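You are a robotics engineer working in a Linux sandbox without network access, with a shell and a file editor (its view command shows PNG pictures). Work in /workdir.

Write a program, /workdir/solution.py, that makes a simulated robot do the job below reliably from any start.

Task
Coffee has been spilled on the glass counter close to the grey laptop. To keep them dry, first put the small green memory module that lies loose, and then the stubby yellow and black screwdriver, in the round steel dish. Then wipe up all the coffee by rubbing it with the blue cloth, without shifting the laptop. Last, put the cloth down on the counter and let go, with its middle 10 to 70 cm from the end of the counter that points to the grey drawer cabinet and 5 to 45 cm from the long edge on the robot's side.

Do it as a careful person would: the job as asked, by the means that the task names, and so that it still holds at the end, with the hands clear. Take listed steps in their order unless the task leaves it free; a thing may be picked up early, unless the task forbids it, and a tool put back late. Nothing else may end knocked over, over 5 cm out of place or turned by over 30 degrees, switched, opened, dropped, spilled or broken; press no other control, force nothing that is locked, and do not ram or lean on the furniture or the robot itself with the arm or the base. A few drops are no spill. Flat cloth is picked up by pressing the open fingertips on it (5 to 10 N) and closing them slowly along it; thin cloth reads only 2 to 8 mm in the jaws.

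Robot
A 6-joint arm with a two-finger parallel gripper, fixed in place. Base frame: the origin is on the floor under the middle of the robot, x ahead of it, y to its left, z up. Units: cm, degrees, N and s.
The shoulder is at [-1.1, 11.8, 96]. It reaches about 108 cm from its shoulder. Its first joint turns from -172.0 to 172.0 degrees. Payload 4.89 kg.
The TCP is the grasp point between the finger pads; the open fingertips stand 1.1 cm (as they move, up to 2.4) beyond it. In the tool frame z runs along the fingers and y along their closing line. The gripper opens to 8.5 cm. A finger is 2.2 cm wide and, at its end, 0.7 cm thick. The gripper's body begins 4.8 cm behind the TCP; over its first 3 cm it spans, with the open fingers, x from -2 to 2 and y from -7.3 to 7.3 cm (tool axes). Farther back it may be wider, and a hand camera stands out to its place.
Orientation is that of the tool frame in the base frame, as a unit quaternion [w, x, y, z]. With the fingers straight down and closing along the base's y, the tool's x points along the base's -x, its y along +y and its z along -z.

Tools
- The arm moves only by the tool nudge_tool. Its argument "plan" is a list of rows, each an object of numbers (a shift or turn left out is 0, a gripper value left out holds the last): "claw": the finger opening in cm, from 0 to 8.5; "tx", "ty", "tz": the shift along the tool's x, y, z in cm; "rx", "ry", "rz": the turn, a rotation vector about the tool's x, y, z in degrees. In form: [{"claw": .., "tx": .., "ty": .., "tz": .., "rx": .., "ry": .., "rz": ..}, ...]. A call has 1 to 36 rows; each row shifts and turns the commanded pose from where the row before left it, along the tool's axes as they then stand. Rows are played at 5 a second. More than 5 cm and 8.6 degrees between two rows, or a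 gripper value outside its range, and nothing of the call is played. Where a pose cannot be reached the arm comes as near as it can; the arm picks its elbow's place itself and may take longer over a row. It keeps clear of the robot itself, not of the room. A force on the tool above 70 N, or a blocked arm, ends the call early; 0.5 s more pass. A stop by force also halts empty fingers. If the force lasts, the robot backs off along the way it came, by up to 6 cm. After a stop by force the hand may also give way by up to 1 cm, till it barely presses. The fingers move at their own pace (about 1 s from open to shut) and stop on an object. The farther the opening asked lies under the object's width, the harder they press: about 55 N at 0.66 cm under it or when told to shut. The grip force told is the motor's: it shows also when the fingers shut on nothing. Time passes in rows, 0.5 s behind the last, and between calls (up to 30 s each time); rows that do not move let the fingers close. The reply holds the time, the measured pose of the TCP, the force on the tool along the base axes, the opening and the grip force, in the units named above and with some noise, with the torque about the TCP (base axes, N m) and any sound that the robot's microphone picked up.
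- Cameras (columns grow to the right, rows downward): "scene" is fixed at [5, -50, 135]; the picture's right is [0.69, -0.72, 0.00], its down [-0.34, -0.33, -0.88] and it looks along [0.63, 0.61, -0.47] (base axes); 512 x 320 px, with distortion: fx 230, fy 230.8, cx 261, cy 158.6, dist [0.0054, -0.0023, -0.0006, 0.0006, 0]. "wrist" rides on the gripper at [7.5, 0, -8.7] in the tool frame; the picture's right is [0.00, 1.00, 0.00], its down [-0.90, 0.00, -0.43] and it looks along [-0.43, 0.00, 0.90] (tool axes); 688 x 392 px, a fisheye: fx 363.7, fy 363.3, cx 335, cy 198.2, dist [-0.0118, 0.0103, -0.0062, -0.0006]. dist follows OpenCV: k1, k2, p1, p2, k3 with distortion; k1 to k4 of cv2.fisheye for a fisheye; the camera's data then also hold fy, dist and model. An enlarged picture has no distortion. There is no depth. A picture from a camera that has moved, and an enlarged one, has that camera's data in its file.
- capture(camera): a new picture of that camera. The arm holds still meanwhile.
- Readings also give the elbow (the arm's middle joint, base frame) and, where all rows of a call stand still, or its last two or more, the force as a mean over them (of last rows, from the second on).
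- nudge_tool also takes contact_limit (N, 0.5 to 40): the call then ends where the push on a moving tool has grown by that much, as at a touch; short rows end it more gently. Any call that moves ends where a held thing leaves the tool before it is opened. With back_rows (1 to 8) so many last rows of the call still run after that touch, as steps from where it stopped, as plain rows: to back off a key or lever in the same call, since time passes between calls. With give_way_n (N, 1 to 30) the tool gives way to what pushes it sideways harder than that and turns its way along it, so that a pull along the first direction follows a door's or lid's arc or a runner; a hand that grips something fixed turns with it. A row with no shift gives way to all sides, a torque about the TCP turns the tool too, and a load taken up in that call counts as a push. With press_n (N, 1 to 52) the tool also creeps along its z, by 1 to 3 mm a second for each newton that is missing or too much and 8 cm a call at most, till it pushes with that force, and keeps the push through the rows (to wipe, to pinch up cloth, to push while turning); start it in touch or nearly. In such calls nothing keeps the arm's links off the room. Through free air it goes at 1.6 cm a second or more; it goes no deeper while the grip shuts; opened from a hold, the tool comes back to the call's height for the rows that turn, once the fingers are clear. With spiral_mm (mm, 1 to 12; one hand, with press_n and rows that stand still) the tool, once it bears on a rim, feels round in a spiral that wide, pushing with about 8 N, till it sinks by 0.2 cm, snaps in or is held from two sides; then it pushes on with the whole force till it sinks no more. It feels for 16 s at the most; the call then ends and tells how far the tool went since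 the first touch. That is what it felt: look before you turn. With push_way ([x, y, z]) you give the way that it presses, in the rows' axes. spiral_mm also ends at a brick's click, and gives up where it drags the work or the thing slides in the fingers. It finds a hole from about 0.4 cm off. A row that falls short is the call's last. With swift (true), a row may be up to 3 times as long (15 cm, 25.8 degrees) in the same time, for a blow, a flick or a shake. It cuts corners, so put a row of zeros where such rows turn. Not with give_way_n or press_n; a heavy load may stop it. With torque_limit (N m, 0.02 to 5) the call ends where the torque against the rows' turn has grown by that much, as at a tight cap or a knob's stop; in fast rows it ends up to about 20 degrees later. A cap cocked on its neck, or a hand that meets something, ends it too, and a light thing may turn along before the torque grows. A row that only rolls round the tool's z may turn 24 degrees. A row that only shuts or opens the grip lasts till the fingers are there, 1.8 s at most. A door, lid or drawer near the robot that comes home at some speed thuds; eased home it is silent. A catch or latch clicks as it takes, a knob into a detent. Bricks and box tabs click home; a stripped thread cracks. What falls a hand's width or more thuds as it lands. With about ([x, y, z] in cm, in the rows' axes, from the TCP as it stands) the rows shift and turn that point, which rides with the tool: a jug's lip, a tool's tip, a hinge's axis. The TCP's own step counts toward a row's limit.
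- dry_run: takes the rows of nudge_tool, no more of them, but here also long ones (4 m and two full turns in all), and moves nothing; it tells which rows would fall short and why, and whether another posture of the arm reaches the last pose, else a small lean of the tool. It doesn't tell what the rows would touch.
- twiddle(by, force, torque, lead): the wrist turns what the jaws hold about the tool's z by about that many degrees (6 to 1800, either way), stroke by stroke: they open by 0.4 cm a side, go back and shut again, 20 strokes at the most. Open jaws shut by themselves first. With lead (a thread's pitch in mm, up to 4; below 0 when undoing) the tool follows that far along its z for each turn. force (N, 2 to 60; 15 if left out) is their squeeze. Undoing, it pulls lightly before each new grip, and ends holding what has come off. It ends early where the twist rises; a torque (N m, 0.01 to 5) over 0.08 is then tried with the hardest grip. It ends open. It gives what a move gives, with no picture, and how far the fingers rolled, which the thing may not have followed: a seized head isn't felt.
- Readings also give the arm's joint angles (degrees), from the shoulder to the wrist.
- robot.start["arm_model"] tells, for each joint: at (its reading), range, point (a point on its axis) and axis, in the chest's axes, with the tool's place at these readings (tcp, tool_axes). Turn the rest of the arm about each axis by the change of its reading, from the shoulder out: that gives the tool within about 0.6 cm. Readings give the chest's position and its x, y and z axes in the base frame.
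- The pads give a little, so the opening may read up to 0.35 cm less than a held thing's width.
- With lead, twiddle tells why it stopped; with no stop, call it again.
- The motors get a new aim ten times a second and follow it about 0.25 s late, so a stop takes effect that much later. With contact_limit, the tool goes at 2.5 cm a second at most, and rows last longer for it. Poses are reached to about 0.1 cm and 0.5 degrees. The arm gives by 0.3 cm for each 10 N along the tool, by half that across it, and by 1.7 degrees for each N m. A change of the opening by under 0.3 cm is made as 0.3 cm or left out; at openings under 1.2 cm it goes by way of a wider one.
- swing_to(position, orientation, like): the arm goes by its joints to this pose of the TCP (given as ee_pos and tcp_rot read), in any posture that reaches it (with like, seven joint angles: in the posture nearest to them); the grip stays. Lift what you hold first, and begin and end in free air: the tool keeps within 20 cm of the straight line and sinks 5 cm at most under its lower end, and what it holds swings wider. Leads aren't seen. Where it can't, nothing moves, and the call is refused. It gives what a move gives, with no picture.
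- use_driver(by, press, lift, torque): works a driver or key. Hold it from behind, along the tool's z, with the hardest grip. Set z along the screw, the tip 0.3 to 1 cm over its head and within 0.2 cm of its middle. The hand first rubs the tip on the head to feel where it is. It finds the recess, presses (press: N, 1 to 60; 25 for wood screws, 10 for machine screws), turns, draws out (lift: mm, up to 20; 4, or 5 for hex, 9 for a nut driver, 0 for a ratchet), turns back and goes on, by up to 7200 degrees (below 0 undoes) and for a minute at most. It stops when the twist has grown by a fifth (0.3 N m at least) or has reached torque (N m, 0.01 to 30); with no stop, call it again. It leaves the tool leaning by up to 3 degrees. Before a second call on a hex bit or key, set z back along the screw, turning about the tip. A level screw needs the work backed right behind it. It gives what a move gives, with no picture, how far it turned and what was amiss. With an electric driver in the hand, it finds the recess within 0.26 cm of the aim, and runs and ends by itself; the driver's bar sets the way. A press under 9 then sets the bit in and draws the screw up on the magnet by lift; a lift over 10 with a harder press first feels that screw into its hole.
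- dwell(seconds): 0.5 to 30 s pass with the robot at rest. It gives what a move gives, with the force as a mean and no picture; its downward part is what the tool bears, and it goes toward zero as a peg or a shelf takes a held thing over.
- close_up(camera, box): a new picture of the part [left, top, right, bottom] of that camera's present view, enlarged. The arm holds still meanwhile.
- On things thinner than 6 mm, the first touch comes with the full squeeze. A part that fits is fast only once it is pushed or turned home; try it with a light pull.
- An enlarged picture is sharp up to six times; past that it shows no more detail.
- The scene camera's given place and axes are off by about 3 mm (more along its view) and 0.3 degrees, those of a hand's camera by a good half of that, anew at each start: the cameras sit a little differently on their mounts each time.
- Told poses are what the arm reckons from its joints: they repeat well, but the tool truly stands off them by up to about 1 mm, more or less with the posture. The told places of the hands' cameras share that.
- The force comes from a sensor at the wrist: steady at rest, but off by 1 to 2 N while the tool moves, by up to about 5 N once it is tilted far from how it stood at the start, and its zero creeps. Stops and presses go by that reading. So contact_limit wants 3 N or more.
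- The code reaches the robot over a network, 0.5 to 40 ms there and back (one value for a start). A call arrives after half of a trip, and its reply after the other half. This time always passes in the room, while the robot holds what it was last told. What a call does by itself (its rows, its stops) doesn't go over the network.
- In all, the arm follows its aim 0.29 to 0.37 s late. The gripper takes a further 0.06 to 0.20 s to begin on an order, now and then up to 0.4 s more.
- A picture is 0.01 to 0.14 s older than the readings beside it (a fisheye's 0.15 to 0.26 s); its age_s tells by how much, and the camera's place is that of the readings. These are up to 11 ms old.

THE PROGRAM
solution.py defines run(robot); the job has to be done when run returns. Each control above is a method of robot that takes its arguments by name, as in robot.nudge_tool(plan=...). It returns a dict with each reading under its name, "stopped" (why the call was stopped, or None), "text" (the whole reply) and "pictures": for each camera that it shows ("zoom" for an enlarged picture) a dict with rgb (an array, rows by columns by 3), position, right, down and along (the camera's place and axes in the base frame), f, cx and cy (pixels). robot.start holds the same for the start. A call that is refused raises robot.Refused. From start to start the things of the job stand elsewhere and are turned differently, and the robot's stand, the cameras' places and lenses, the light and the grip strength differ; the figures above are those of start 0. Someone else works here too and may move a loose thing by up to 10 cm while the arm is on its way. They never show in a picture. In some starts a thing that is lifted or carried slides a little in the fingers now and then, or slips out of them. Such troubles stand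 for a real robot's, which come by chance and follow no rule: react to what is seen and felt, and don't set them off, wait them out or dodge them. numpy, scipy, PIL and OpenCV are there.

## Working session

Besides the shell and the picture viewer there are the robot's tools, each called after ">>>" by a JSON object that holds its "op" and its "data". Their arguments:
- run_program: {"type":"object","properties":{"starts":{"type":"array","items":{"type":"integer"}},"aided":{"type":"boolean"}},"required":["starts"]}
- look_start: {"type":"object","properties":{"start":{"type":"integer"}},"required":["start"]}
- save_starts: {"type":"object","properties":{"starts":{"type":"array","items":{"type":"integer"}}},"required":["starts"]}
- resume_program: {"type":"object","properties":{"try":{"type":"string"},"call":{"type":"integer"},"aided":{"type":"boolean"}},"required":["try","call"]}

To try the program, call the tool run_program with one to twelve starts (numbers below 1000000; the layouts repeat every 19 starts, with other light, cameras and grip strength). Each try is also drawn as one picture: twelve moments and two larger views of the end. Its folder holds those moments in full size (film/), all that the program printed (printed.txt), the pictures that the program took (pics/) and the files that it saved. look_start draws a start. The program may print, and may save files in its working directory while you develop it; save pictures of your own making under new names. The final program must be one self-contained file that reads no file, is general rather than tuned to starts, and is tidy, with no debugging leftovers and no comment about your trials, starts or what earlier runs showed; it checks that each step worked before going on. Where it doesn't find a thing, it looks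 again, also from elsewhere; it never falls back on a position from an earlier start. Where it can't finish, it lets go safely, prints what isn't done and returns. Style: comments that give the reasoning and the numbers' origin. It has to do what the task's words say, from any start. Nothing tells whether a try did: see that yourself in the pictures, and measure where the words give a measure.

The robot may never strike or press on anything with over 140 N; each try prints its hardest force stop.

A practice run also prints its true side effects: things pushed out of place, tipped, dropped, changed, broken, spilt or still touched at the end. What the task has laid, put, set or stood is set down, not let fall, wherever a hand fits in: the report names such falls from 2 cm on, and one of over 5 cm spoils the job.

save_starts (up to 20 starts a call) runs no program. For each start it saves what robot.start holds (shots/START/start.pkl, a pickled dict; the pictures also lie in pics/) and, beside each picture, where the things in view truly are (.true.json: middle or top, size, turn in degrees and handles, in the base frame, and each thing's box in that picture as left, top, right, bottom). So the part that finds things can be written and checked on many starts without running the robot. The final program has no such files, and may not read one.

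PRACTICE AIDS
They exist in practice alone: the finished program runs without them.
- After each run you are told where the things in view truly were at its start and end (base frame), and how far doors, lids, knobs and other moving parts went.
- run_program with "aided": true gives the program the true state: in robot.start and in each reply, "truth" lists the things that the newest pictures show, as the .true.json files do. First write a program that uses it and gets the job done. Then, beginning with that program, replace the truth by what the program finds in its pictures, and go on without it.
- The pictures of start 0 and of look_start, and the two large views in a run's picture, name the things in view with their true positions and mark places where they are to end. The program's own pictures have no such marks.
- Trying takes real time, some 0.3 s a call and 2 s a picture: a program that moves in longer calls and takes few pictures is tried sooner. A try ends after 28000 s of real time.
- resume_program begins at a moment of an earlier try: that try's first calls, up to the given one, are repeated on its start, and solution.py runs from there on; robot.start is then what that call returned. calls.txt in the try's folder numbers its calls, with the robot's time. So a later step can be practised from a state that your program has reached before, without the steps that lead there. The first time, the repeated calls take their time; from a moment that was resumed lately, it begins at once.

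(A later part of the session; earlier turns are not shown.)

```bash
cd /workdir; head -60 runs/026_start50/calls.txt | cut -c1-220; ls runs/026_start50/pics | head -80
```

```text
1 1.5 s nudge_tool
2 3.8 s nudge_tool
3 3.9 s capture
4 6.0 s nudge_tool
5 6.0 s capture
6 8.2 s nudge_tool
7 8.2 s capture
8 10.4 s nudge_tool
9 10.4 s capture
10 12.5 s nudge_tool
11 12.6 s capture
12 22.4 s nudge_tool
13 26.1 s nudge_tool
14 26.1 s capture
15 27.0 s dry_run
16 30.7 s nudge_tool
17 30.8 s capture
18 32.2 s nudge_tool
19 37.2 s nudge_tool
20 38.5 s nudge_tool
21 40.7 s nudge_tool
22 40.7 s dry_run
23 42.8 s nudge_tool
24 47.5 s nudge_tool
25 47.5 s capture
26 48.9 s nudge_tool
27 52.6 s nudge_tool
28 54.5 s nudge_tool
29 56.6 s nudge_tool
30 58.3 s nudge_tool
31 60.6 s nudge_tool
32 62.0 s nudge_tool
33 62.0 s capture
34 64.2 s nudge_tool
35 65.7 s nudge_tool
36 65.8 s capture
37 67.5 s nudge_tool
38 67.5 s capture
39 70.6 s nudge_tool
40 73.8 s nudge_tool
41 73.8 s capture
42 74.2 s dry_run
43 76.3 s nudge_tool
44 76.4 s capture
45 77.8 s nudge_tool
46 81.8 s nudge_tool
47 84.1 s nudge_tool
48 84.1 s dry_run
49 84.1 s dry_run
50 86.2 s nudge_tool
51 92.6 s nudge_tool
52 92.6 s capture
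53 93.9 s nudge_tool
54 97.6 s nudge_tool
55 99.3 s nudge_tool
56 101.4 s nudge_tool
57 103.2 s nudge_tool
58 105.7 s nudge_tool
59 107.0 s nudge_tool
60 107.0 s capture
000_scene.json
000_scene.png
000_wrist.json
000_wrist.png
003_wrist.json
003_wrist.png
006_wrist.json
006_wrist.png
008_wrist.json
008_wrist.png
010_wrist.json
010_wrist.png
013_wrist.json
013_wrist.png
017_wrist.json
017_wrist.png
021_wrist.json
021_wrist.png
031_wrist.json
031_wrist.png
042_wrist.json
042_wrist.png
046_wrist.json
046_wrist.png
048_wrist.json
048_wrist.png
052_wrist.json
052_wrist.png
055_wrist.json
055_wrist.png
065_wrist.json
065_wrist.png
075_wrist.json
075_wrist.png
079_wrist.json
079_wrist.png
081_wrist.json
081_wrist.png
084_wrist.json
084_wrist.png
086_wrist.json
086_wrist.png
088_wrist.json
088_wrist.png
090_wrist.json
090_wrist.png
094_wrist.json
094_wrist.png
096_wrist.json
096_wrist.png
100_wrist.json
100_wrist.png
137_wrist.json
137_wrist.png
139_wrist.json
139_wrist.png
142_wrist.json
142_wrist.png
144_wrist.json
144_wrist.png
146_wrist.json
146_wrist.png
148_wrist.json
148_wrist.png
151_wrist.json
151_wrist.png
154_wrist.json
154_wrist.png
156_wrist.json
156_wrist.png
160_wrist.json
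160_wrist.png
163_wrist.json
163_wrist.png
165_wrist.json
165_wrist.png
```

```bash
cd /workdir; wc -l solution.py; sed -n 1,400p solution.py
```

```text
1183 solution.py
"""Put the memory module and the screwdriver in the dish, wipe up the coffee, lay the cloth down.

Units are cm, degrees and N, in the robot's base frame, unless a name says otherwise.

The counter is of glass, so a picture also shows boxes and a stool far below it, and lamps
mirrored in it. Pictures are therefore redrawn as top views of one level: what lies on that
level stays in place from view to view, while everything else wanders and averages out.
"""
from collections import namedtuple
from functools import partial
from itertools import product

import cv2
import numpy as np
from scipy import ndimage
from scipy.spatial import cKDTree
from scipy.spatial.transform import Rotation

# ---------------------------------------------------------------------------------- the things
# Sizes and colours (RGB) are measured on top views of the things. A thing's own frame starts
# where it is gripped, with u along its length and v across it. An outline is a list of
# (u, half width). A face that may lie uppermost is a list of patches, each (colour, outline,
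# v of its axis); later ones cover earlier ones.
Kind = namedtuple("Kind", "name outline faces middle level grips tip_gap tip_limit max_roll")
# turn: of the hand against the thing; shift: of the fingers along the sides that they press on.
Grip = namedtuple("Grip", "turn shift width opening")
GREEN, GOLD, CHIP, LABEL = (62, 108, 84), (175, 170, 100), (58, 60, 60), (190, 192, 192)
YELLOW, RUBBER = (195, 175, 90), (60, 60, 60)
BOARD = ((-3.4, 1.5), (3.4, 1.5))
CHIPS_FACE = ((GREEN, BOARD, 0.0), (GOLD, ((-3.2, 0.14), (3.2, 0.14)), -1.36),
              *((CHIP, ((u - 0.54, 0.68), (u + 0.54, 0.68)), 0.1) for u in (-2.4, -0.9, 0.9, 2.4)))
LABEL_FACE = (*CHIPS_FACE, (LABEL, ((-2.3, 0.78), (2.3, 0.78)), 0.15))
HANDLE = ((YELLOW, ((-2.65, 0.0), (-2.6, 0.6), (-2.2, 1.35), (-1.55, 1.75)), 0.0),
          (RUBBER, ((-1.55, 1.75), (0.3, 1.65), (1.55, 1.25)), 0.0),
          (YELLOW, ((1.55, 1.35), (2.6, 1.35), (2.85, 1.0), (2.9, 0.4)), 0.0))
# tip_gap is the height over a thing's underside that the fingertips go for; if they are stopped
# above tip_limit, they cannot grip. The openings allow for the hand camera's error of 0.35 cm.
MODULE = Kind(
    "memory module", BOARD, (LABEL_FACE, CHIPS_FACE),
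    middle=0.2, level=0.3,      # heights of its middle and of the face that is seen
    # Across the board by choice; off its middle or end to end where there is no room for that.
    grips=(*(Grip(0, u, 3.0, 4.8) for u in (0, -2, 2)), *(Grip(90, v, 6.8, 8.3) for v in (0, -1.4, 1.4))),
    tip_gap=-1.2, tip_limit=0.9, max_roll=0)      # so thin that both fingertips feel for the glass
SCREWDRIVER = Kind(
    "screwdriver", ((-2.6, 0.6), (-1.5, 1.75), (0.3, 1.65), (2.8, 1.35), (2.9, 0.3), (7.0, 0.25)),
    (HANDLE,),
    middle=1.65, level=2.4,     # its axis, and the mean height of the handle's upper half
    # Across the handle by choice; else by the shaft, or from butt to shoulder beside the shaft.
    grips=(Grip(0, 0, 3.4, 5.6), Grip(0, 4.5, 0.6, 2.4), *(Grip(90, v, 5.3, 7.2) for v in (-1.7, 1.7))),
    tip_gap=0.7, tip_limit=2.4, max_roll=14)      # below the axis, yet above stray screws
PATCH_RADIUS = 3.8      # holds all patches of either thing
DISH_RIM, DISH_HEIGHT = 7.35, 4.2               # radius, and height over the glass
DISH_FLOOR, DISH_FLOOR_HEIGHT = 6.3, 1.4        # the same for its floor, which stands on a foot
LAPTOP_SIZE, LAPTOP_HEIGHT = (34.3, 24.4), 2.8

# How far the fingertips stand beyond the TCP at each opening, felt on a flat top.
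TIP_OPENINGS = (0.0, 2.0, 3.0, 4.0, 5.0, 6.0, 7.0, 8.5)
TIP_LENGTHS = (2.37, 2.40, 2.34, 2.22, 2.09, 1.89, 1.58, 1.06)

# rise: how much higher a thing is than if it lay on the glass; pitch and roll: its tilt.
Found = namedtuple("Found", "xy yaw score rise pitch roll", defaults=(0.0, 0.0, 0.0))


def tip_length(opening):
    return float(np.interp(opening, TIP_OPENINGS, TIP_LENGTHS))


def heading(degrees):
    return np.array([np.cos(np.radians(degrees)), np.sin(np.radians(degrees))])


def bearing(vector):
    return float(np.degrees(np.arctan2(vector[1], vector[0])))


def wrap(degrees):
    return (degrees + 180.0) % 360.0 - 180.0


def own_frame(points, xy, yaw):
    """Points of the counter as (u, v) of a thing that lies at xy, turned by yaw."""
    offset = np.asarray(points) - xy
    return offset @ heading(yaw), offset @ heading(yaw + 90)


def base_frame(kind, found, z, points):
    """Where points (u, v, height over the underside) of a thing are, the glass being at z."""
    turn = Rotation.from_euler("ZYX", [found.yaw, found.pitch, found.roll], degrees=True)
    return turn.apply(np.subtract(points, (0, 0, kind.middle))) + [*found.xy, z + found.rise + kind.middle]


def box_distance(points, xy, yaw, size):
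    """Distance of points from a rectangle's outline, below 0 inside it."""
    u, v = own_frame(points, xy, yaw)
    du, dv = np.abs(u) - size[0] / 2, np.abs(v) - size[1] / 2
    return np.hypot(np.maximum(du, 0), np.maximum(dv, 0)) + np.minimum(np.maximum(du, dv), 0)


def orientation(reading):
    w, x, y, z = reading["tcp_rot"]
    return Rotation.from_quat([x, y, z, w])


# ------------------------------------------------------------------------------------ pictures
def project(picture, points):
    """Pixel (column, row) of base-frame points in a hand camera picture, fisheye or enlarged."""
    ray = np.asarray(points, float) - picture["position"]
    x, y, z = ray @ picture["right"], ray @ picture["down"], ray @ picture["along"]
    if picture.get("model") == "fisheye":
        radius = np.hypot(x, y) + 1e-9
        angle = np.minimum(np.arctan2(radius, z), 1.4)     # the polynomial folds back beyond
        scale = angle * np.polyval([*picture["dist"][3::-1], 1.0], angle ** 2) / radius
    else:
        scale = 1.0 / np.maximum(z, 0.5)
    return np.stack([picture["f"] * x * scale + picture["cx"],
                     picture.get("fy", picture["f"]) * y * scale + picture["cy"]], -1) - 0.5


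def prepare(picture, reading, load=None):
    """The picture, with its log colours and a mask of the pixels that are hidden neither by
    the fingers nor by the load, which is given as points in the tool frame."""
    picture = dict(picture)
    picture["log"] = np.log(picture["rgb"].astype(np.float32) + 6)      # + 6 calms dark grain
    free = np.ones(picture["rgb"].shape[:2], np.uint8)
    half, tip = reading["gripper_width"] / 2, tip_length(reading["gripper_width"])
    # Cross-sections (half depth in x, inner y, outer y, z) of a pad and of the links above it.
    pad = ((1.3, half - 0.2, half + 1.1, tip + 0.2), (1.3, half - 0.2, half + 1.7, tip - 3.8))
    links = ((1.7, half - 0.4, half + 3.0, tip - 3.2), (2.2, 0.0, 7.6, -7.0))
    bodies = [[(sign * x, side * y, z) for x, *ys, z in part for sign in (-1, 1) for y in ys]
              for part in (pad, links) for side in (-1, 1)]
    for corners in bodies + ([] if load is None else [load]):
        pixels = project(picture, orientation(reading).apply(corners) + reading["ee_pos"])
        cv2.fillConvexPoly(free, cv2.convexHull(pixels.astype(np.int32)), 0)
    picture["free"] = free
    return picture


class Grid:
    """A level patch, sampled every `step` cm. Rows run along x and columns along y."""

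    def __init__(self, low, high, step):
        self.step = step
        axes = [np.arange(a, b + step / 2, step) for a, b in zip(low, high)]
        self.xy = np.stack(np.meshgrid(*axes, indexing="ij"), -1)

    @classmethod
    def around(cls, xy, half, step):
        half = step * np.ceil(half / step)      # so that xy itself is the middle cell
        return cls(np.subtract(xy, half), np.add(xy, half), step)

    def view(self, picture, z):
        """One picture's top view of the level z: (log colours, which cells it sees)."""
        points = np.dstack([self.xy, np.full(self.xy.shape[:2], z)])
        pixels = project(picture, points).astype(np.float32)
        cell = self.step * picture["f"] / max(picture["position"][2] - z, 5.0)      # in pixels
        smooth = cv2.GaussianBlur(picture["log"], (0, 0), max(0.3 * cell, 0.3))
        colours = cv2.remap(smooth, pixels, None, cv2.INTER_LINEAR, borderMode=cv2.BORDER_REPLICATE)
        return colours, cv2.remap(picture["free"], pixels, None, cv2.INTER_NEAREST) > 0

    def blend(self, pictures, z):
        """Mean top view, in which a steeper line of sight counts more; NaN where none sees."""
        total, weights = 0.0, 0.0
        for picture in pictures:
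            colours, seen = self.view(picture, z)
            slope = np.linalg.norm(self.xy - picture["position"][:2], axis=-1)
            weight = seen / (1 + (slope / (picture["position"][2] - z)) ** 2) ** 4
            total, weights = total + colours * weight[..., None], weights + weight
        return (total / np.where(weights > 0, weights, np.nan)[..., None]).astype(np.float32)

    def cells(self, cm):
        return max(1, int(round(cm / self.step)))

    def disc(self, radius):
        return cv2.getStructuringElement(cv2.MORPH_ELLIPSE, (2 * self.cells(radius) + 1,) * 2)

    def best(self, scores):
        cell = np.unravel_index(np.argmax(scores), scores.shape)
        return self.xy[cell], float(scores[cell])


def tints(colours):
    """log(red / green) and log(blue / green), which light and shade leave nearly unchanged."""
    return colours[..., 0] - colours[..., 1], colours[..., 2] - colours[..., 1]


def correlate(image, kernel):
    return cv2.filter2D(image, -1, kernel.astype(np.float32), borderType=cv2.BORDER_CONSTANT)


def largest_part(mask):
    labels, count = ndimage.label(mask)
    return labels == 1 + np.argmax(np.bincount(labels.ravel())[1:]) if count else mask


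# ------------------------------------------------------------------- module and screwdriver
def features(colours):
    """Brightness and the two tints; the tints are doubled to weigh about as much."""
    red, blue = tints(colours)
    return np.stack([colours[..., 1], 2 * red, 2 * blue], -1)


def template(face, yaw, step):
    """A face's look from above, drawn three times finer and then averaged: (features, cover)."""
    size = 2 * int(np.ceil(PATCH_RADIUS / step)) + 1
    axis = (np.arange(3 * size) - (3 * size - 1) / 2) * step / 3
    u, v = own_frame(np.stack(np.meshgrid(axis, axis, indexing="ij"), -1), 0.0, yaw)
    drawing = np.zeros((3 * size, 3 * size, 4), np.float32)
    for colour, profile, middle in face:
        inside = np.abs(v - middle) < np.interp(u, *zip(*profile), left=0, right=0)
        drawing[inside] = [*features(np.log(np.array(colour) + 6.0)), 1.0]
    drawing = cv2.resize(drawing, (size, size), interpolation=cv2.INTER_AREA)
    return drawing[..., :3] / np.maximum(drawing[..., 3:], 1e-6), drawing[..., 3] ** 2


def match(kind, pictures, z, grid, yaws):
    """Best fit of the template. The score, 2 cov / (var + var) over the thing's own area, is 1
    for a perfect copy and ignores exposure, colour cast and whatever lies around the thing."""
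    image = features(grid.blend(pictures, z + kind.level))
    seen = np.isfinite(image[..., 0])
    if not seen.any():
        return Found(grid.xy[0, 0], 0.0, 0.0)
    image = np.where(seen[..., None], image - image[seen].mean(0), 0).astype(np.float32)
    power = (image ** 2).sum(-1)
    results = []
    for face, yaw in product(kind.faces, yaws):
        look, cover = template(face, yaw, grid.step)
        cover = cover / cover.sum()
        look = look - (look * cover[..., None]).sum((0, 1))
        covariance = sum(correlate(image[..., c], look[..., c] * cover) for c in range(3))
        variance = correlate(power, cover) - (correlate(image, cover) ** 2).sum(-1)
        xy, score = grid.best(2 * covariance / (variance + ((look ** 2).sum(-1) * cover).sum()))
        results.append(Found(xy, float(wrap(yaw)), score))
    return max(results, key=lambda found: found.score)


def black_tip(pictures, z, found):
    """How much darker than both its sides the place is where the screwdriver's tip would be."""
    grid = Grid.around(found.xy + 6.3 * heading(found.yaw), 2.0, 0.1)
    brightness = grid.blend(pictures, z + SCREWDRIVER.middle)[..., 1]
    u, v = own_frame(grid.xy, found.xy, found.yaw)
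    contrasts = [0.0]
    for shift in np.arange(-0.6, 0.7, 0.1):      # 5 degrees of doubt at this distance
        left, middle, right = (brightness[(np.abs(u - 6.3) < 0.6) & (np.abs(v - shift - side) < 0.15)].mean()
                               for side in (-0.6, 0.0, 0.6))
        contrasts.append(np.minimum(left, right) - middle)
    return float(np.nanmax(contrasts))


def find_thing(kind, pictures, z, low, high):
    """Search a rectangle of the counter coarsely, then sharpen the best fit."""
    rough = match(kind, pictures, z, Grid(low, high, 0.25), range(0, 360, 10))
    # Board and handle both look much the same either way round, so both ways are tried.
    grid = Grid.around(rough.xy, PATCH_RADIUS + 1, 0.1)
    ways = [match(kind, pictures, z, grid, rough.yaw + flip + np.arange(-10, 11, 2)) for flip in (0, 180)]
    if kind is SCREWDRIVER:
        return max(ways, key=lambda way: way.score + black_tip(pictures, z, way))
    return max(ways, key=lambda way: way.score)


def skin(kind):
    """Points on a thing's surface, from its middle; their normals, which are as long as the
    area that they stand for; and their features on each of its faces."""
    if kind is MODULE:
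        grid = Grid.around((0, 0), PATCH_RADIUS, 0.25)
        looks, covers = zip(*(template(face, 0, grid.step) for face in kind.faces))
        inside = covers[0] > 0.9
        points = np.column_stack([grid.xy[inside], np.full(inside.sum(), kind.level - kind.middle)])
        return points, np.tile([0.0, 0.0, 1.0], (len(points), 1)), np.array([look[inside] for look in looks])
    rows = []      # the handle is its outline, turned round its axis
    for colour, profile, _ in kind.faces[0]:
        for start, end in zip(profile, profile[1:]):
            count = int(np.hypot(*np.subtract(end, start)) / 0.3) + 1
            du, dr = step = np.subtract(end, start) / count
            for (u, r), angle in product(start + np.outer(np.arange(count) + 0.5, step), range(0, 360, 20)):
                rows.append([(u, *r * heading(angle)), (-r * dr, *r * du * heading(angle)), colour])
    points, normals, colours = np.array(rows).transpose(1, 0, 2)
    return points, normals, features(np.log(colours + 6))[None]


def pose_scores(kind, pictures, z, poses):
    """The score of `match`, as a mean over the views, for rows of (x, y, rise, yaw, pitch, roll)."""
    points, normals, looks = skin(kind)
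    turns = Rotation.from_euler("ZYX", poses[:, 3:], degrees=True).as_matrix().transpose(0, 2, 1)
    middles = poses[:, :3] + [0, 0, z + kind.middle]
    total = 0.0
    for picture in pictures:
        sight = np.einsum("kij,kj->ki", turns, picture["position"] - middles)      # in its own frame
        weights = np.maximum(sight @ normals.T, 0) ** 2 / np.linalg.norm(normals, axis=1) + 1e-9
        weights /= weights.sum(1, keepdims=True)
        pixels = project(picture, points @ turns + middles[:, None]).astype(np.float32)
        smooth = cv2.GaussianBlur(picture["log"], (0, 0), 1.0)
        seen = features(cv2.remap(smooth, pixels, None, cv2.INTER_LINEAR))
        seen -= np.einsum("kn,knc->kc", weights, seen)[:, None]
        variances = (weights @ (looks ** 2).sum(2).T - ((weights @ looks) ** 2).sum(2).T
                     + (weights * (seen ** 2).sum(2)).sum(1, keepdims=True))
        total += 2 * np.tensordot(weights[..., None] * seen, looks, ((1, 2), (1, 2))) / (variances + 1e-9)
    return total.max(1) / len(pictures)


def find_pose(kind, pictures, z, guess, spread, count):
    """The best pose within `spread` of a guess. `count` poses are drawn at random; then, round by
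    round, the best so far are varied by ever less."""
    draw = partial(np.random.default_rng(0).uniform, -1, 1)
    middle = np.array([*guess.xy, guess.rise, guess.yaw, guess.pitch, guess.roll])
    spread = np.multiply(spread, (1, 1, 1, 1, 1, kind is MODULE))      # a round handle has no roll
    poses = middle + spread * draw((count, 6))
    reach = np.minimum(spread, (1.0, 1.0, 1.0, 25, 25, 25))      # within which a fit still shows
    for step in range(12):
        scores = pose_scores(kind, pictures, z, poses)
        best = poses[np.argsort(-scores)[:max(int(count / 60 * 0.7 ** step), 3)]]
        varied = np.repeat(best, 20, axis=0) + reach * 0.8 ** step * draw((20 * len(best), 6))
        poses = np.vstack([best, np.clip(varied, middle - spread, middle + spread)])
    x, y, rise, yaw, pitch, roll = best[0]
    return Found(np.array([x, y]), yaw, float(scores.max()), rise, pitch, roll)


def find_leaning(kind, pictures, z, xy, span):
    """Search round xy for a thing in any pose, from flat on the glass to on top of the rim."""
    spread = (span, span, 2.6, 200, 75, 60)      # the yaws overlap, so that none lies at an end
    found = find_pose(kind, pictures, z, Found(xy, 0.0, 0.0, rise=2.2), spread, int(3000 * span))
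    flat = found.rise < 0.7 and abs(found.pitch) < 15      # twice the error of the fit
    return Found(found.xy, found.yaw, found.score) if flat else found


# ---------------------------------------------------------------------------- dish and laptop
def edge_directions(grid, pictures, z):
    """Edges on the level z, as cos and sin of twice their normal's angle, averaged over the
    views, and as a third layer which cells are seen at all. All clear edges count alike, so
    bright lamps do not outvote a dull steel rim."""
    total, count = 0.0, 0.0
    for picture in pictures:
        colours, seen = grid.view(picture, z)
        seen = ndimage.binary_erosion(seen, iterations=2)
        gx, gy = (ndimage.gaussian_filter(colours, (0.7, 0.7, 0), order) for order in
                  ((1, 0, 0), (0, 1, 0)))
        strength = (gx ** 2 + gy ** 2).mean(-1) + 0.02 ** 2      # 2 % a cell: above the grain
        field = np.dstack([(gx ** 2 - gy ** 2).mean(-1), (2 * gx * gy).mean(-1)])
        total, count = total + field * (seen / strength)[..., None], count + seen
    return np.dstack([total / np.maximum(count, 1)[..., None], count > 0]).astype(np.float32)


def outline_scores(field, distance, step):
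    """How well edges follow an outline that is given by a map of signed distances from it.
    Up to 40 % of the outline may be hidden without loss."""
    nx, ny = np.gradient(distance, step)
    weight = np.exp(-0.5 * (distance / max(0.8 * step, 0.15)) ** 2)
    weight /= weight.sum()
    fit = (correlate(field[..., 0], weight * (nx ** 2 - ny ** 2))
           + correlate(field[..., 1], weight * 2 * nx * ny))
    return fit / np.maximum(correlate(field[..., 2], weight), 0.6)


def find_dish(pictures, z, low, high, step=0.2):
    """The dish is two circles, one above the other: its rim and the edge of its floor."""
    grid = Grid(np.subtract(low, DISH_RIM), np.add(high, DISH_RIM), step)
    radii = np.linalg.norm(Grid.around((0, 0), DISH_RIM + 1, step).xy, axis=-1)
    rim, floor = (outline_scores(edge_directions(grid, pictures, z + height), radii - radius, step)
                  for radius, height in ((DISH_RIM, DISH_HEIGHT), (DISH_FLOOR, DISH_FLOOR_HEIGHT)))
    xy, score = grid.best(0.6 * rim + 0.4 * floor)      # the wall hides part of the floor
    return Found(xy, 0.0, score)


def find_laptop(pictures, z, low, high):
    """The laptop is a rectangle of known size that is plain grey inside."""
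    grid = Grid(low, high, 0.5)
    field = edge_directions(grid, pictures, z + LAPTOP_HEIGHT)
    colours = grid.blend(pictures, z + LAPTOP_HEIGHT)
    grey = ((np.hypot(*tints(colours)) < 0.15) & (colours[..., 1] < np.log(150))).astype(np.float32)
    cells = Grid.around((0, 0), 23, grid.step).xy
    results = []
    for yaw in range(0, 180, 2):
        distance = box_distance(cells, 0.0, yaw, LAPTOP_SIZE)
        inside = (distance < 0) / (distance < 0).sum()
        xy, score = grid.best(outline_scores(field, distance, grid.step) * correlate(grey, inside))
        results.append(Found(xy, yaw, score))
    return max(results, key=lambda found: found.score)


# ------------------------------------------------------------------- cloth, coffee and counter
def is_blue(colours):
    """The cloth's blue exceeds its red by about 0.85 in log units, by 0.4 where it is wet."""
    return colours[..., 2] - colours[..., 0] > 0.38


def find_level(pictures, low, high):
    """The counter's height: the level on which the cloth's outlines from all views agree."""
    grid = Grid(low, high, 0.5)

    def disagreement(z):
        views = [grid.view(picture, z) for picture in pictures]
        blue = np.sum([largest_part(is_blue(colours) & seen) for colours, seen in views], 0)
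        count = np.sum([seen for _, seen in views], 0)
        return (blue * (count - blue)).sum() / max((blue * (count - 1)).sum(), 1e-6) if blue.any() else 1.0

    z = min(np.arange(60.0, 101.0, 4.0), key=disagreement)      # from a low table to a bar
    for span in (2.0, 1.0, 0.5, 0.25):
        z = min((z - span, z, z + span), key=disagreement)
    return float(z)
```

```bash
cd /workdir; for d in runs/026_*; do echo "== $d"; awk '{printf "%s", ($4=="nudge_tool"?"n":($4=="capture"?"C":($4=="dry_run"?".":($4=="close_up"?"Z":"?"))))} END{print "  " $2 " s"}' $d/calls.txt; done; ls runs/026_start61/film
```

```text
== runs/026_start50
nnCnCnCnCnCnnC.nCnnnn.nnCnnnnnnnCnnCnCnnC.nCnnn..nnCnnnnnnnCnnCnCnCnCnCnCnnCnCnnCnnnnnnnnnnnnnnnnnnnnnnnnnnnnCnCnCnCnCnCnnCnnCnCnnCnnCnC  314.7 s
== runs/026_start51
nnCnCnCnCnCnnC.nCnnnn.nnCnnnnnnnCnnCnCnnC.nCnnn.nnCnnnnnnnCnnCnCnCnCnCnCnnCnCnnCnnnnnnnnnnnnnnnnnnnnnnnnnnnnCnCnCnCnCnCnnCnnCnCnnCnnCnC  300.5 s
== runs/026_start52
nnCnCnCnCnCnnC.nCnnnC.nCnnnn.nnCnnnnnnnCnnCnCnnC.nCnnn.nnCnnnnnnnCnnCnCnCnCnCnCnnCnCnnCnnnnnnnnnnnnnnnnnnnnnnnnnnnnnnnCnCnCnCnCnCnnCnnCnCnnCnnCnC  310.6 s
== runs/026_start53
nnCnCnCnCnCnnC.nCnnnn...nnCnnnnnnnCnnCnCnnC.nCnnnC.nCnnn....nnCnnnnnnnCnnCnCnCnCnCnCnnCnCnnCnnnnnnnnnnnnnnnnnnnnnnnnnnnnnnnCnCnCnCnCnCnnCnnCnCnnCnnCnC  329.4 s
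== runs/026_start54
nnCnCnCnCnCnnC.nCnnnn.nnCnnnnnnnCnnCnCnnC.nCnnn.nnCnnnnnnnCnnCnCnCnCnCnCnnCnCnnCnnnnnnnnnnnnnnnnnnnnnnnnnnnnCnCnCnCnCnCnnCnnCnCnnCnnCnC  289.8 s
== runs/026_start55
nnCnCnCnCnCnnC.nCnnnn.nnCnnnnnnnCnnCnCnnC.nCnnn..nnCnnnnnnnCnnCnCnCnCnCnCnnCnCnnCnnnnnnnnnnnnnnnnnnnnnnnnnnnnCnCnCnCnCnCnnCnnCnCnnCnnCnC  306.3 s
== runs/026_start56
nnCnCnCnCnCnnC.nCnnnn.nnnnnnnCnnCnC.nCnnnnn.nnCnnnnnnnCnnCnCnnC.nCnnn.nnCnnnnnnnCnnCnCnCnCnCnCnnCnCnnCnnnnnnnnnnnnnnnnnnnnnnnnnnnnCnCnCnCnCnCnnCnnCnCnnCnnCnC  329.5 s
== runs/026_start57
nnCnCnCnCnCnnC.nCnnnn.nnnnnnC.nCnnnn.nnCnnnnnnnCnnCnCnnC.nCnnnC.nCnnn.nnCnnnnnnnCnnCnCnCnCnCnCnnCnCnnCnnnnnnnnnnnnnnnnnnnnnnnnnnCnCnCnCnCnCnnCnnCnCnnCnnCnC  328.9 s
== runs/026_start58
nnCnCnCnCnCnnC.nCnnnnnnnnnC.nCnnnn.nnCnnnnnnnCnnCnCnnC.nCnnn.nnCnnnnnnnCnnCnCnCnCnCnCnnCnCnnCnnnnnnnnnnnnnnnnnnnnnnnnnnnnnnnCnCnCnCnCnCnnCnnCnCnnCnnCnC  329.3 s
== runs/026_start59
nnCnCnCnCnCnnC.nCnnnn.nnnnnnnC.nCnnnn.nnCnnnnnnnCnnCnCnnC.nCnnn.nnnnnnnC.nCnnn.nnCnnnnnnnCnnCnCnCnCnCnCnnCnCnnCnnnnnnnnnnnnnnnnnnnnnnnnnnnnnnCnCnCnCnCnCnnCnnCnCnnCnnCnC  351.1 s
== runs/026_start60
nnCnCnCnCnCnnC.nCnnnn.nnCnnnnnnnCnnCnCnnC.nCnnn.nnCnnnnnnnCnnCnCnCnCnCnCnnCnCnnCnnnnnnnnnnnnnnnnnnnnnnnnnnnnCnCnCnCnCnCnnCnnCnCnnCnnCnC  289.7 s
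== runs/026_start61
nnCnCnCnCnCnnC.nCnnnn.nnnnnnnC.nCnnnnnnnnnC.nCnnnn.nnnCnnnnnnnCnnCnCnnC.nCnnn.nnCnnnnnnnCnnCnCnCnCnCnCnnCnCnnCnnnnnnnnnnnnnnnnnnnnnnnnnnnnnnCnCnCnCnCnCnnCnnCnCnnCnnCnC  376.1 s
00_0s.png
01_22s.png
02_44s.png
03_61s.png
04_86s.png
05_105s.png
06_132s.png
07_160s.png
08_227s.png
09_269s.png
10_336s.png
11_376s.png
```

View /workdir/runs/026_start61/film.png

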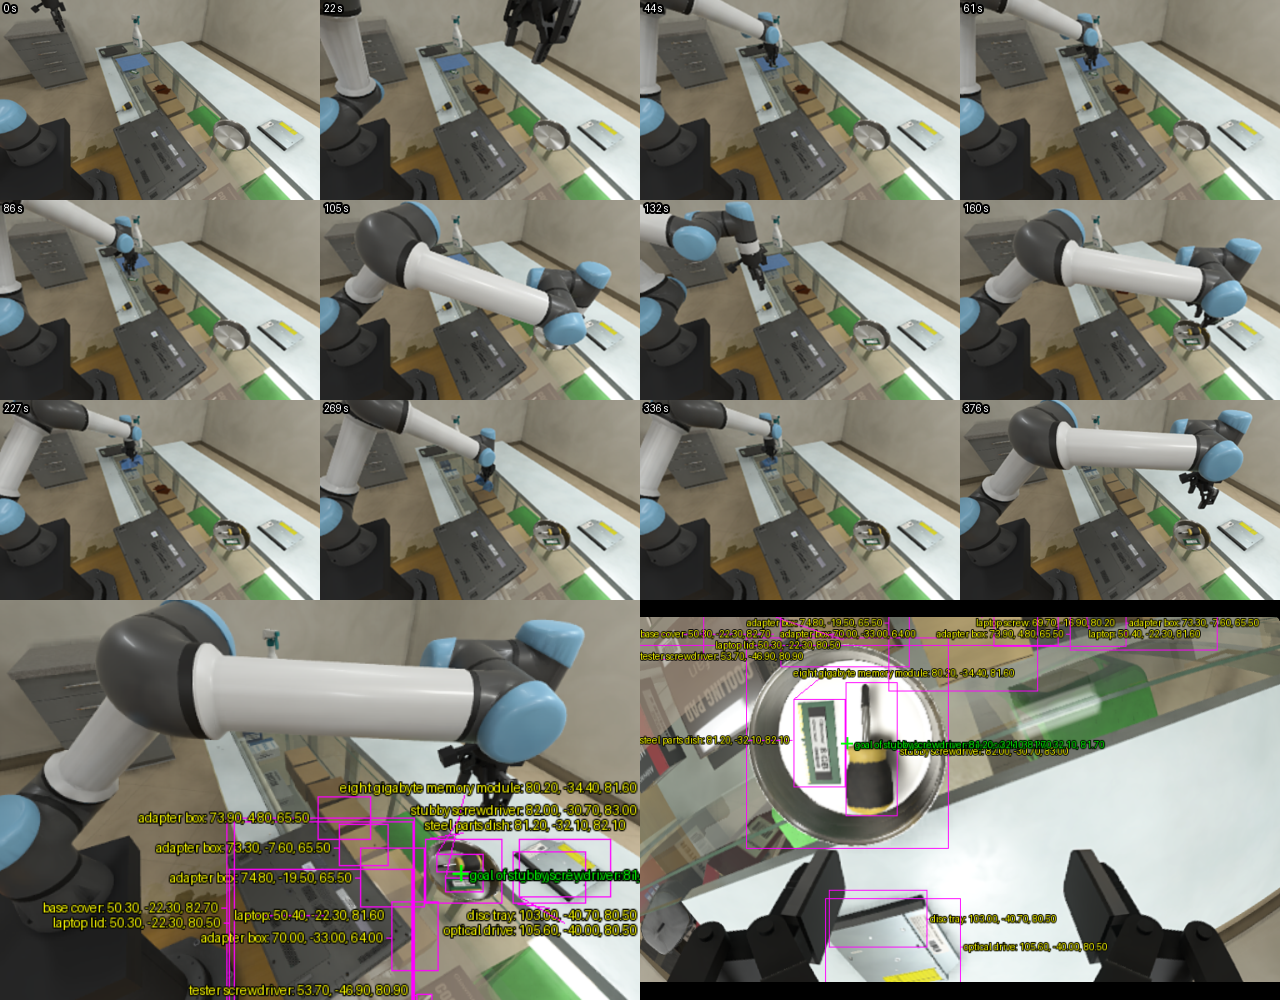

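```bash
cd /workdir; sed -n 400,800p solution.py
```

```text
def find_cloth(pictures, z, low, high):
    """The cells that the cloth covers, or None. Flat, it covers 480 cm2; as a heap, about
    70 cm2 and 4 cm high. Blue print under the glass is narrower and differs between views."""
    grid = Grid(low, high, 0.4)
    blue = is_blue(grid.blend(pictures, z + 1.5)).astype(np.uint8)
    blue = cv2.morphologyEx(blue, cv2.MORPH_CLOSE, grid.disc(0.4))      # shadows in the folds
    blue = largest_part(cv2.morphologyEx(blue, cv2.MORPH_OPEN, grid.disc(1.0)))
    return grid.xy[blue > 0] if blue.sum() * grid.step ** 2 > 25 else None


def find_corner(pictures, z, low, high):
    """The counter's near corner at the drawer cabinet's end, which is the robot's left, or None.
    In the corner's own frame, u runs back along the long edge and v across the counter.
    A white strip, 10 cm wide, runs along that edge; the floor beside it is tan."""
    grid = Grid(low, high, 0.4)
    colours = grid.blend(pictures, z)
    coolness = colours[..., 2] - colours[..., 0]
    white = (coolness > -0.1) & (coolness < 0.3) & (colours[..., 1] > np.log(140))
    labels, count = ndimage.label(cv2.morphologyEx(white.astype(np.uint8), cv2.MORPH_OPEN, grid.disc(0.8)))
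    parts = [grid.xy[labels == label] for label in range(1, count + 1)]
    boxes = [cv2.minAreaRect(cells.astype(np.float32)) for cells in parts]
    strips = [box for box in boxes if max(box[1]) > 40 and min(box[1]) > 5]
    if not strips:
        return None
    middle, size, angle = min(strips, key=lambda box: box[0][0])      # a white table is farther
    yaw = angle if size[0] > size[1] else angle + 90
    yaw = wrap(yaw if heading(yaw)[1] < 0 else yaw + 180)
    # Things that lie on the strip cut it in pieces; every piece in line with it belongs to it.
    pieces = [own_frame(cells, middle, yaw) for cells in parts if len(cells) * grid.step ** 2 > 10]
    end = min(u.min() for u, v in pieces if abs(v.mean()) < min(size) / 2)
    return Found(middle + end * heading(yaw) - min(size) / 2 * heading(yaw + 90), yaw, 1.0)


def median_of_views(maps, seen, least):
    """Median over the views that see a cell; 0 where fewer than `least` do."""
    median = np.ma.median(np.ma.masked_array(maps, ~np.array(seen)), axis=0).filled(0.0)
    return np.where(np.sum(seen, 0) >= least, median, 0.0)


def find_coffee(pictures, z, grid, allowed):
    """The cells that the puddle covers, or None. Its red tint is 0.4 to 0.6, against at most
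    0.25 for the cardboard under the glass. The median outvotes glints and red packages."""
    views = [grid.view(picture, z) for picture in pictures]
    red = allowed * median_of_views([tints(colours)[0] for colours, _ in views],
                                    [seen for _, seen in views], 3)
    smooth = ndimage.gaussian_filter(red, 1.0 / grid.step)
    if smooth.max() < 0.3:
        return None
    labels, _ = ndimage.label(red > 0.6 * smooth.max())
    body = largest_part(smooth > 0.8 * smooth.max())
    near = ndimage.distance_transform_edt(~body) * grid.step < 5      # takes in the splashes
    return grid.xy[ndimage.binary_fill_holes(np.isin(labels, labels[near]) & (labels > 0))]


def find_traces(pictures, z, grid, allowed):
    """The cells with drops or streaks, or None: places up to 3 cm wide that are redder than
    their surroundings in every view. A drop stands out by 0.1 or more, grain by under 0.05."""
    maps = []
    for picture in pictures:
        colours, seen = grid.view(picture, z)
        red = cv2.GaussianBlur(tints(colours)[0], (0, 0), 0.15 / grid.step)
        maps.append(np.where(seen, cv2.morphologyEx(red, cv2.MORPH_TOPHAT, grid.disc(1.5)), np.inf))
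    traces = allowed & (np.isfinite(maps).sum(0) >= 3) & (np.min(maps, 0) > 0.06)
    traces = ndimage.binary_opening(traces, np.ones((2, 2)))
    return grid.xy[traces] if traces.any() else None


# ------------------------------------------------------------------------------------- the arm
# A pose is the TCP's place and three angles. Yaw 0 has the camera on the robot's side of the
# fingers; lean tips the fingers away from the camera, roll tips them to the left.
Pose = namedtuple("Pose", "position angles")
FINGERS_DOWN = Rotation.from_quat([0, 1, 0, 0])
STILL = {"tx": 0.0}
MAX_ROWS = 36


class Trouble(Exception):
    """A step cannot be finished."""


def rotation(angles):
    yaw, lean, roll = angles
    return Rotation.from_euler("ZYX", [yaw, -lean, roll], degrees=True) * FINGERS_DOWN


def pose_at(xy, z, angles):
    return Pose(np.array([xy[0], xy[1], z], float), np.array(angles, float))


def shifted(pose, offset):
    return Pose(pose.position + offset, pose.angles)


def backed(pose, distance):
    """The pose drawn back along the fingers."""
    return shifted(pose, rotation(pose.angles).apply([0, 0, -distance]))


def fingertips(opening, back=0.0):
    """The corners of both fingers in the tool frame, at their tips or so far back from them.
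    A finger is 2.2 by 0.7 cm at its tip, and 2 cm thick where its links begin, 4 cm back."""
    return np.array([(x, side * (opening / 2 + y), tip_length(opening) - back)
                     for x in (-1.1, 1.1) for y in (0.0, 0.7 + 0.3 * back) for side in (-1, 1)])


class Arm:
    """Moves in the base frame, made of nudge_tool's rows. `now` is the newest reading."""

    def __init__(self, robot):
        self.robot, self.now = robot, robot.start
        self.axis = np.add(robot.start["arm_model"]["point"][0], robot.start["chest position"])

    @property
    def pose(self):
        yaw, pitch, roll = (orientation(self.now) * FINGERS_DOWN.inv()).as_euler("ZYX", degrees=True)
        return Pose(np.array(self.now["ee_pos"], float), np.array([yaw, -pitch, roll]))

    def outward(self, xy):
        """Bearing and distance of a place from the first joint's axis."""
        offset = np.asarray(xy)[:2] - self.axis[:2]
        return bearing(offset), float(np.linalg.norm(offset))

    def rows(self, poses, step, turn=8.0):
        """Straight lines through the poses. The angles change evenly, so the wrist never
        takes the short way round through its end stop."""
        rows, last = [], self.pose
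        for pose in poses:
            shift, change = pose.position - last.position, pose.angles - last.angles
            count = int(max(np.linalg.norm(shift) / step, np.abs(change).sum() / turn)) + 1
            for i in range(count):
                before, after = (rotation(last.angles + change * k / count) for k in (i, i + 1))
                numbers = [*before.inv().apply(shift / count), *(before.inv() * after).as_rotvec(degrees=True)]
                rows.append(dict(zip(("tx", "ty", "tz", "rx", "ry", "rz"), map(float, numbers))))
            last = pose
        return rows

    def play(self, rows, **options):
        """Play any number of rows. True if nothing stopped them."""
        for first in range(0, len(rows), MAX_ROWS):
            self.now = self.robot.nudge_tool(plan=rows[first:first + MAX_ROWS], **options)
            if self.now["stopped"]:
                return False
        return True

    def move(self, *poses, step=4.0, claw=None):
        """Go through the poses. Two rows at rest let the arm settle, as a picture is up to
        0.26 s older than the camera's place that comes with it."""
        rows = self.rows(poses, step) + [STILL] * 2
        if claw is not None:
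            rows[0] = dict(rows[0], claw=float(claw))
        return self.play(rows)

    def reaches(self, *poses):
        """Whether the arm can go through the poses, with 0.8 cm of reach to spare."""
        poses = [shifted(pose, [*0.8 * heading(self.outward(pose.position)[0]), 0]) for pose in poses]
        verdict = self.robot.dry_run(plan=self.rows(poses, 40.0, 45.0))["text"]
        return "short by" not in verdict

    def feel(self, pose):
        """Go towards the pose at 1.25 cm/s until something pushes back. True at a touch."""
        return not self.play(self.rows([pose], 0.25), contact_limit=4)

    def set_claw(self, opening):
        self.play([{"claw": float(opening)}] + [STILL] * 3)

    def grips(self, width, slack):
        """Whether the jaws press on something of about this width."""
        return self.now["grasp_force"] > 3 and abs(self.now["gripper_width"] - width) < slack

    def picture(self, load=None):
        return prepare(self.robot.capture(camera="wrist")["pictures"]["wrist"], self.now, load)


# ------------------------------------------------------------------------------------- the job
AREA = ((30.0, -65.0), (110.0, 100.0))      # all that the hand camera sees ahead of the robot
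GOOD_MATCH = 0.68       # the things score 0.75 to 0.95, look-alikes under 0.6
GOOD_DISH = 0.48        # the dish scores 0.6 to 0.8
CHANCE_FIT = 0.45       # print and edges under the glass score up to this, for either
SEARCH = 12.0           # round a thing's last place: someone may have moved it by 10 cm
LOOK_HEIGHT = 17.0      # of the TCP over the glass: the camera then sees 13 cm to all sides
CARRY_GAP = DISH_HEIGHT + 0.7      # things travel low, so that a slip does them no harm
CLOTH_LIFT = 18.5       # half the cloth's diagonal (15.6 cm) and the fingertips
CLOTH_GOAL = ((10.0, 5.0), (70.0, 45.0))      # the task's limits from the end and from the edge
PRESS = 7.0             # N, in the middle of what is advised for pinching up cloth
TRIES = 6               # a thing may slip or be moved several times running

Hold = namedtuple("Hold", "kind grip points")      # points: the held thing's underside, tool frame


def underside(kind, found, z):
    """Points round a thing's outline, at the height of its underside; first its own origin."""
    points = [(0.0, 0.0, 0.0)]
    for u, half in kind.outline:
        points += [(u, side * half, max(kind.middle - half, 0.0)) for side in (-1, 1)]
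    return base_frame(kind, found, z, points)


def distance_from(kind, found, points):
    """Distance of points from the rectangle round a lying thing."""
    along, halves = zip(*kind.outline)
    middle = found.xy + (along[0] + along[-1]) / 2 * heading(found.yaw)
    return box_distance(points, middle, found.yaw, (along[-1] - along[0], 2 * max(halves)))


class Job:
    def __init__(self, robot):
        self.arm = Arm(robot)
        self.z = None            # height of the glass
        self.surveys = 0
        self.things = {}         # where the module and the screwdriver were last seen
        self.homes = {}          # where they were first picked up, and with what hand angles
        self.hold = None         # one of those two, while it is in the fingers
        self.failures = []       # grips that did not hold, each with the thing's place then
        self.dish = self.laptop = self.corner = None
        self.cloth = self.coffee = None      # the cells that they cover
        self.cloth_place = None

    # ----------------------------------------------------------------------------- looking
    def picture(self):
        """A hand camera picture in which a held thing, from underside to top, is masked."""
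        if self.hold is None:
            return self.arm.picture()
        points = self.hold.points
        return self.arm.picture(np.vstack([points, points - [0, 0, 2 * self.hold.kind.middle]]))

    def survey(self):
        """Five overlapping pictures of the counter; every other survey takes them from
        different places. The TCP stays 27 cm over the shoulder and within 68 cm of the axis."""
        arm = self.arm
        shift = self.surveys % 2
        self.surveys += 1
        ys = np.array([48, 29, 10, -9, -28]) - 10 * shift
        height = arm.axis[2] + 27 - 5 * shift
        self.rise(LOOK_HEIGHT)
        pictures = []
        for y in ys if arm.pose.position[1] > ys.mean() else ys[::-1]:
            x = arm.axis[0] + min(54 + 6 * shift, np.sqrt(68.0 ** 2 - y ** 2))
            arm.move(pose_at((x, y), height, (0, -10, 0)))
            pictures.append(self.picture())
        return pictures

    def get_bearings(self):
        """Find the counter and all that the job needs on it."""
        self.arm.set_claw(8.5)
        pictures = []
        for _ in range(2):
            pictures += self.survey()
            z = self.z = find_level(pictures, *AREA)
            self.corner = find_corner(pictures, z, *AREA)
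            self.cloth = find_cloth(pictures, z, *AREA)
            self.dish = find_dish(pictures, z, *AREA)
            self.laptop = find_laptop(pictures, z, *AREA)
            if self.corner is None or self.cloth is None or self.laptop.score < 0.3:      # a poor fit
                continue
            grid = Grid(*AREA, 0.3)
            self.coffee = find_coffee(pictures, z, grid, self.on_counter(grid.xy) > 1)
            if self.coffee is not None:
                break
        else:
            raise Trouble("the counter with the laptop, the cloth and the coffee was not found")
        self.things = {kind: find_thing(kind, pictures, z, *AREA) for kind in (MODULE, SCREWDRIVER)}
        # Where the cloth lay is known to be free; it goes back there, well inside the limits.
        u, v = np.clip(own_frame(self.cloth.mean(0), self.corner.xy, self.corner.yaw),
                       np.add(CLOTH_GOAL[0], 12), np.subtract(CLOTH_GOAL[1], 12))
        self.cloth_place = self.corner.xy + u * heading(self.corner.yaw) + v * heading(self.corner.yaw + 90)

    def on_counter(self, points):
        """How far points lie inside the counter's end and its long edge on the robot's side."""
        return np.minimum(*own_frame(points, self.corner.xy, self.corner.yaw))

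    def clearance(self, points):
        """Distance of points from the dish and the laptop."""
        return np.minimum(np.linalg.norm(points - self.dish.xy, axis=-1) - DISH_RIM,
                          box_distance(points, self.laptop.xy, self.laptop.yaw, LAPTOP_SIZE))

    def rise(self, height):
        """Go up until the TCP is this high over the glass, drawing in where reach runs out."""
        pose = self.arm.pose
        if self.z is not None and pose.position[2] < self.z + height - 1:
            self.arm.move(self.within_reach(pose.position[:2], height, pose.angles))

    def within_reach(self, xy, height, angles):
        """The pose, drawn in as far as need be. With the fingers down the arm reaches 86 cm from
        its axis at looking height, 0.3 cm less per cm higher and 0.4 less per degree leant in."""
        direction, distance = self.arm.outward(xy)
        reach = 85 - 0.3 * (height - LOOK_HEIGHT) + 0.4 * min(angles[1], 0)
        return pose_at(xy - max(distance - reach, 0) * heading(direction), self.z + height, angles)

    def views(self, xy, height, lean, offsets):
        """Pictures of a place from above, with the TCP shifted by each (outward, sideways)."""
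        direction, _ = self.arm.outward(xy)
        self.rise(LOOK_HEIGHT)
        pictures = []
        for outward, sideways in offsets:
            spot = xy + outward * heading(direction) + sideways * heading(direction + 90)
            self.arm.move(self.within_reach(spot, height, (direction, lean, 0)))
            pictures.append(self.picture())
        return pictures

    def look_at(self, xy, sideways=(0,)):
        self.arm.set_claw(8.5)      # wide open, the fingers hide least
        return self.views(xy, LOOK_HEIGHT, 0, [(-2, offset) for offset in sideways])

    def search(self, finder, last):
        """The best fit on the whole counter; but the last place if that is only a chance fit,
        since the hand must not go down among tall things for nothing."""
        found = finder(self.survey(), self.z, *AREA)
        return found if found.score > CHANCE_FIT else last

    def locate_dish(self):
        """Look where the dish was last; failing that, search the whole counter."""
        for attempt in range(3):
            last = self.search(find_dish, self.dish) if attempt else self.dish
            found = find_dish(self.look_at(last.xy), self.z, last.xy - SEARCH, last.xy + SEARCH)
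            if found.score > GOOD_DISH:
                self.dish = found
                return
        raise Trouble("the dish was not found")

    def locate(self, kind):
        """Look where the thing was last; failing that, search the whole counter. Returns the
        pictures that show it. After a slip it may lean on the dish or lie on the laptop: where
        that may be so, two more views, wider apart each time, tell its height and tilt."""
        for attempt, apart in enumerate((6, 9, 12)):
            last = self.search(partial(find_thing, kind), self.things[kind]) if attempt else self.things[kind]
            pictures = self.look_at(last.xy)
            found = find_thing(kind, pictures, self.z, last.xy - SEARCH - 3, last.xy + SEARCH + 3)
            if found.score < GOOD_MATCH or self.room(kind, found.xy) < 5:      # 5: half its length
                pictures += self.look_at((found if found.score > CHANCE_FIT else last).xy, (-apart, apart))
                found = find_leaning(kind, pictures, self.z, found.xy, 2.5)
                if found.score < GOOD_MATCH:      # it may have bounced off by its own length
                    found = find_leaning(kind, pictures, self.z, last.xy, 7.0)
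            if found.score > GOOD_MATCH:
                self.things[kind] = found
                return pictures
        raise Trouble(f"the {kind.name} was not found")

    def is_in_dish(self, kind):
        """Find the thing anew, and tell whether all of it lies within the rim, low in the dish."""
        pictures = self.locate(kind)
        found = self.things[kind]
        if np.linalg.norm(found.xy - self.dish.xy) > DISH_RIM + SEARCH:
            return False
        dish = find_dish(pictures, self.z, found.xy - SEARCH, found.xy + SEARCH)
        if dish.score < GOOD_DISH:
            return False
        self.dish = dish
        radii = np.linalg.norm(underside(kind, found, self.z)[:, :2] - dish.xy, axis=1)
        # The screwdriver may rest on the module, 0.4 cm up; the rest allows for the fit's error.
        return radii.max() < DISH_RIM and found.rise < DISH_FLOOR_HEIGHT + 1.2

    # ------------------------------------------------------------ module and screwdriver
    def room(self, kind, points):
        """Distance of points from all that stands in the way of gripping this thing."""
        other = SCREWDRIVER if kind is MODULE else MODULE
        return np.minimum(self.clearance(points), distance_from(other, self.things[other], points))

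    def grasp_pose(self, kind, grip, angles):
        """The open fingers astride the thing, their lowest corner level with its underside."""
        middle = base_frame(kind, self.things[kind], self.z, (*grip.shift * heading(grip.turn), kind.middle))
        turn = rotation(angles)
        above = -turn.apply(fingertips(grip.opening))[:, 2].min() - kind.middle
        fingers = turn.apply([0, 0, 1])
        return Pose(middle + fingers * above / fingers[2], np.array(angles, float))

    def finger_room(self, kind, grip, pose):
        """The room round the open fingers, from their tips up to the height of the rim."""
        depth = self.z + DISH_HEIGHT - (pose.position[2] - tip_length(grip.opening) + max(kind.tip_gap, 0))
        if depth < 0:
            return np.inf
        corners = np.vstack([fingertips(grip.opening), fingertips(grip.opening, depth)])
        corners = (rotation(pose.angles).apply(corners) + pose.position)[:, :2]
        room = self.room(kind, corners).min()
        if self.things[kind].rise:      # it may lean on the rim from inside, or lie on the laptop
            room = max(room, DISH_RIM - np.linalg.norm(corners - self.dish.xy, axis=1).max(), -1.0)
        return room

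    def choose_grasp(self, kind):
        """The most upright grasp that is in reach, has room for the fingers and has not just
        failed. Tipping the fingers outward adds about 0.4 cm of reach for each degree."""
        found = self.things[kind]
        outward, _ = self.arm.outward(found.xy)
        options = []
        for grip, tilt in product(kind.grips, range(0, 33, 4)):
            off = wrap(2 * (found.yaw + grip.turn - outward)) / 2      # the camera stays inboard
            lean, roll = tilt * heading(-off)
            roll = np.clip(roll, -kind.max_roll, kind.max_roll)
            pose = self.grasp_pose(kind, grip, (outward + off, lean, roll))
            failures = sum(old == grip and np.linalg.norm(xy - found.xy) < 1.5 for old, xy in self.failures)
            # In degrees of tilt. A failure, or less room than twice the camera's error, outweighs the rest.
            cost = tilt + grip.turn / 5 + 8 * abs(grip.shift) + 60 * failures
            options.append((cost + 50 * max(0.8 - self.finger_room(kind, grip, pose), 0), grip, pose))
        for _, grip, pose in sorted(options, key=lambda option: option[0]):
            if self.arm.reaches(backed(pose, 6), pose):
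                return grip, pose
        raise Trouble(f"the {kind.name} is out of reach")

    def pick(self, kind):
        """Grip the thing where it was just seen. Returns the hold, or None if that failed."""
        arm = self.arm
```

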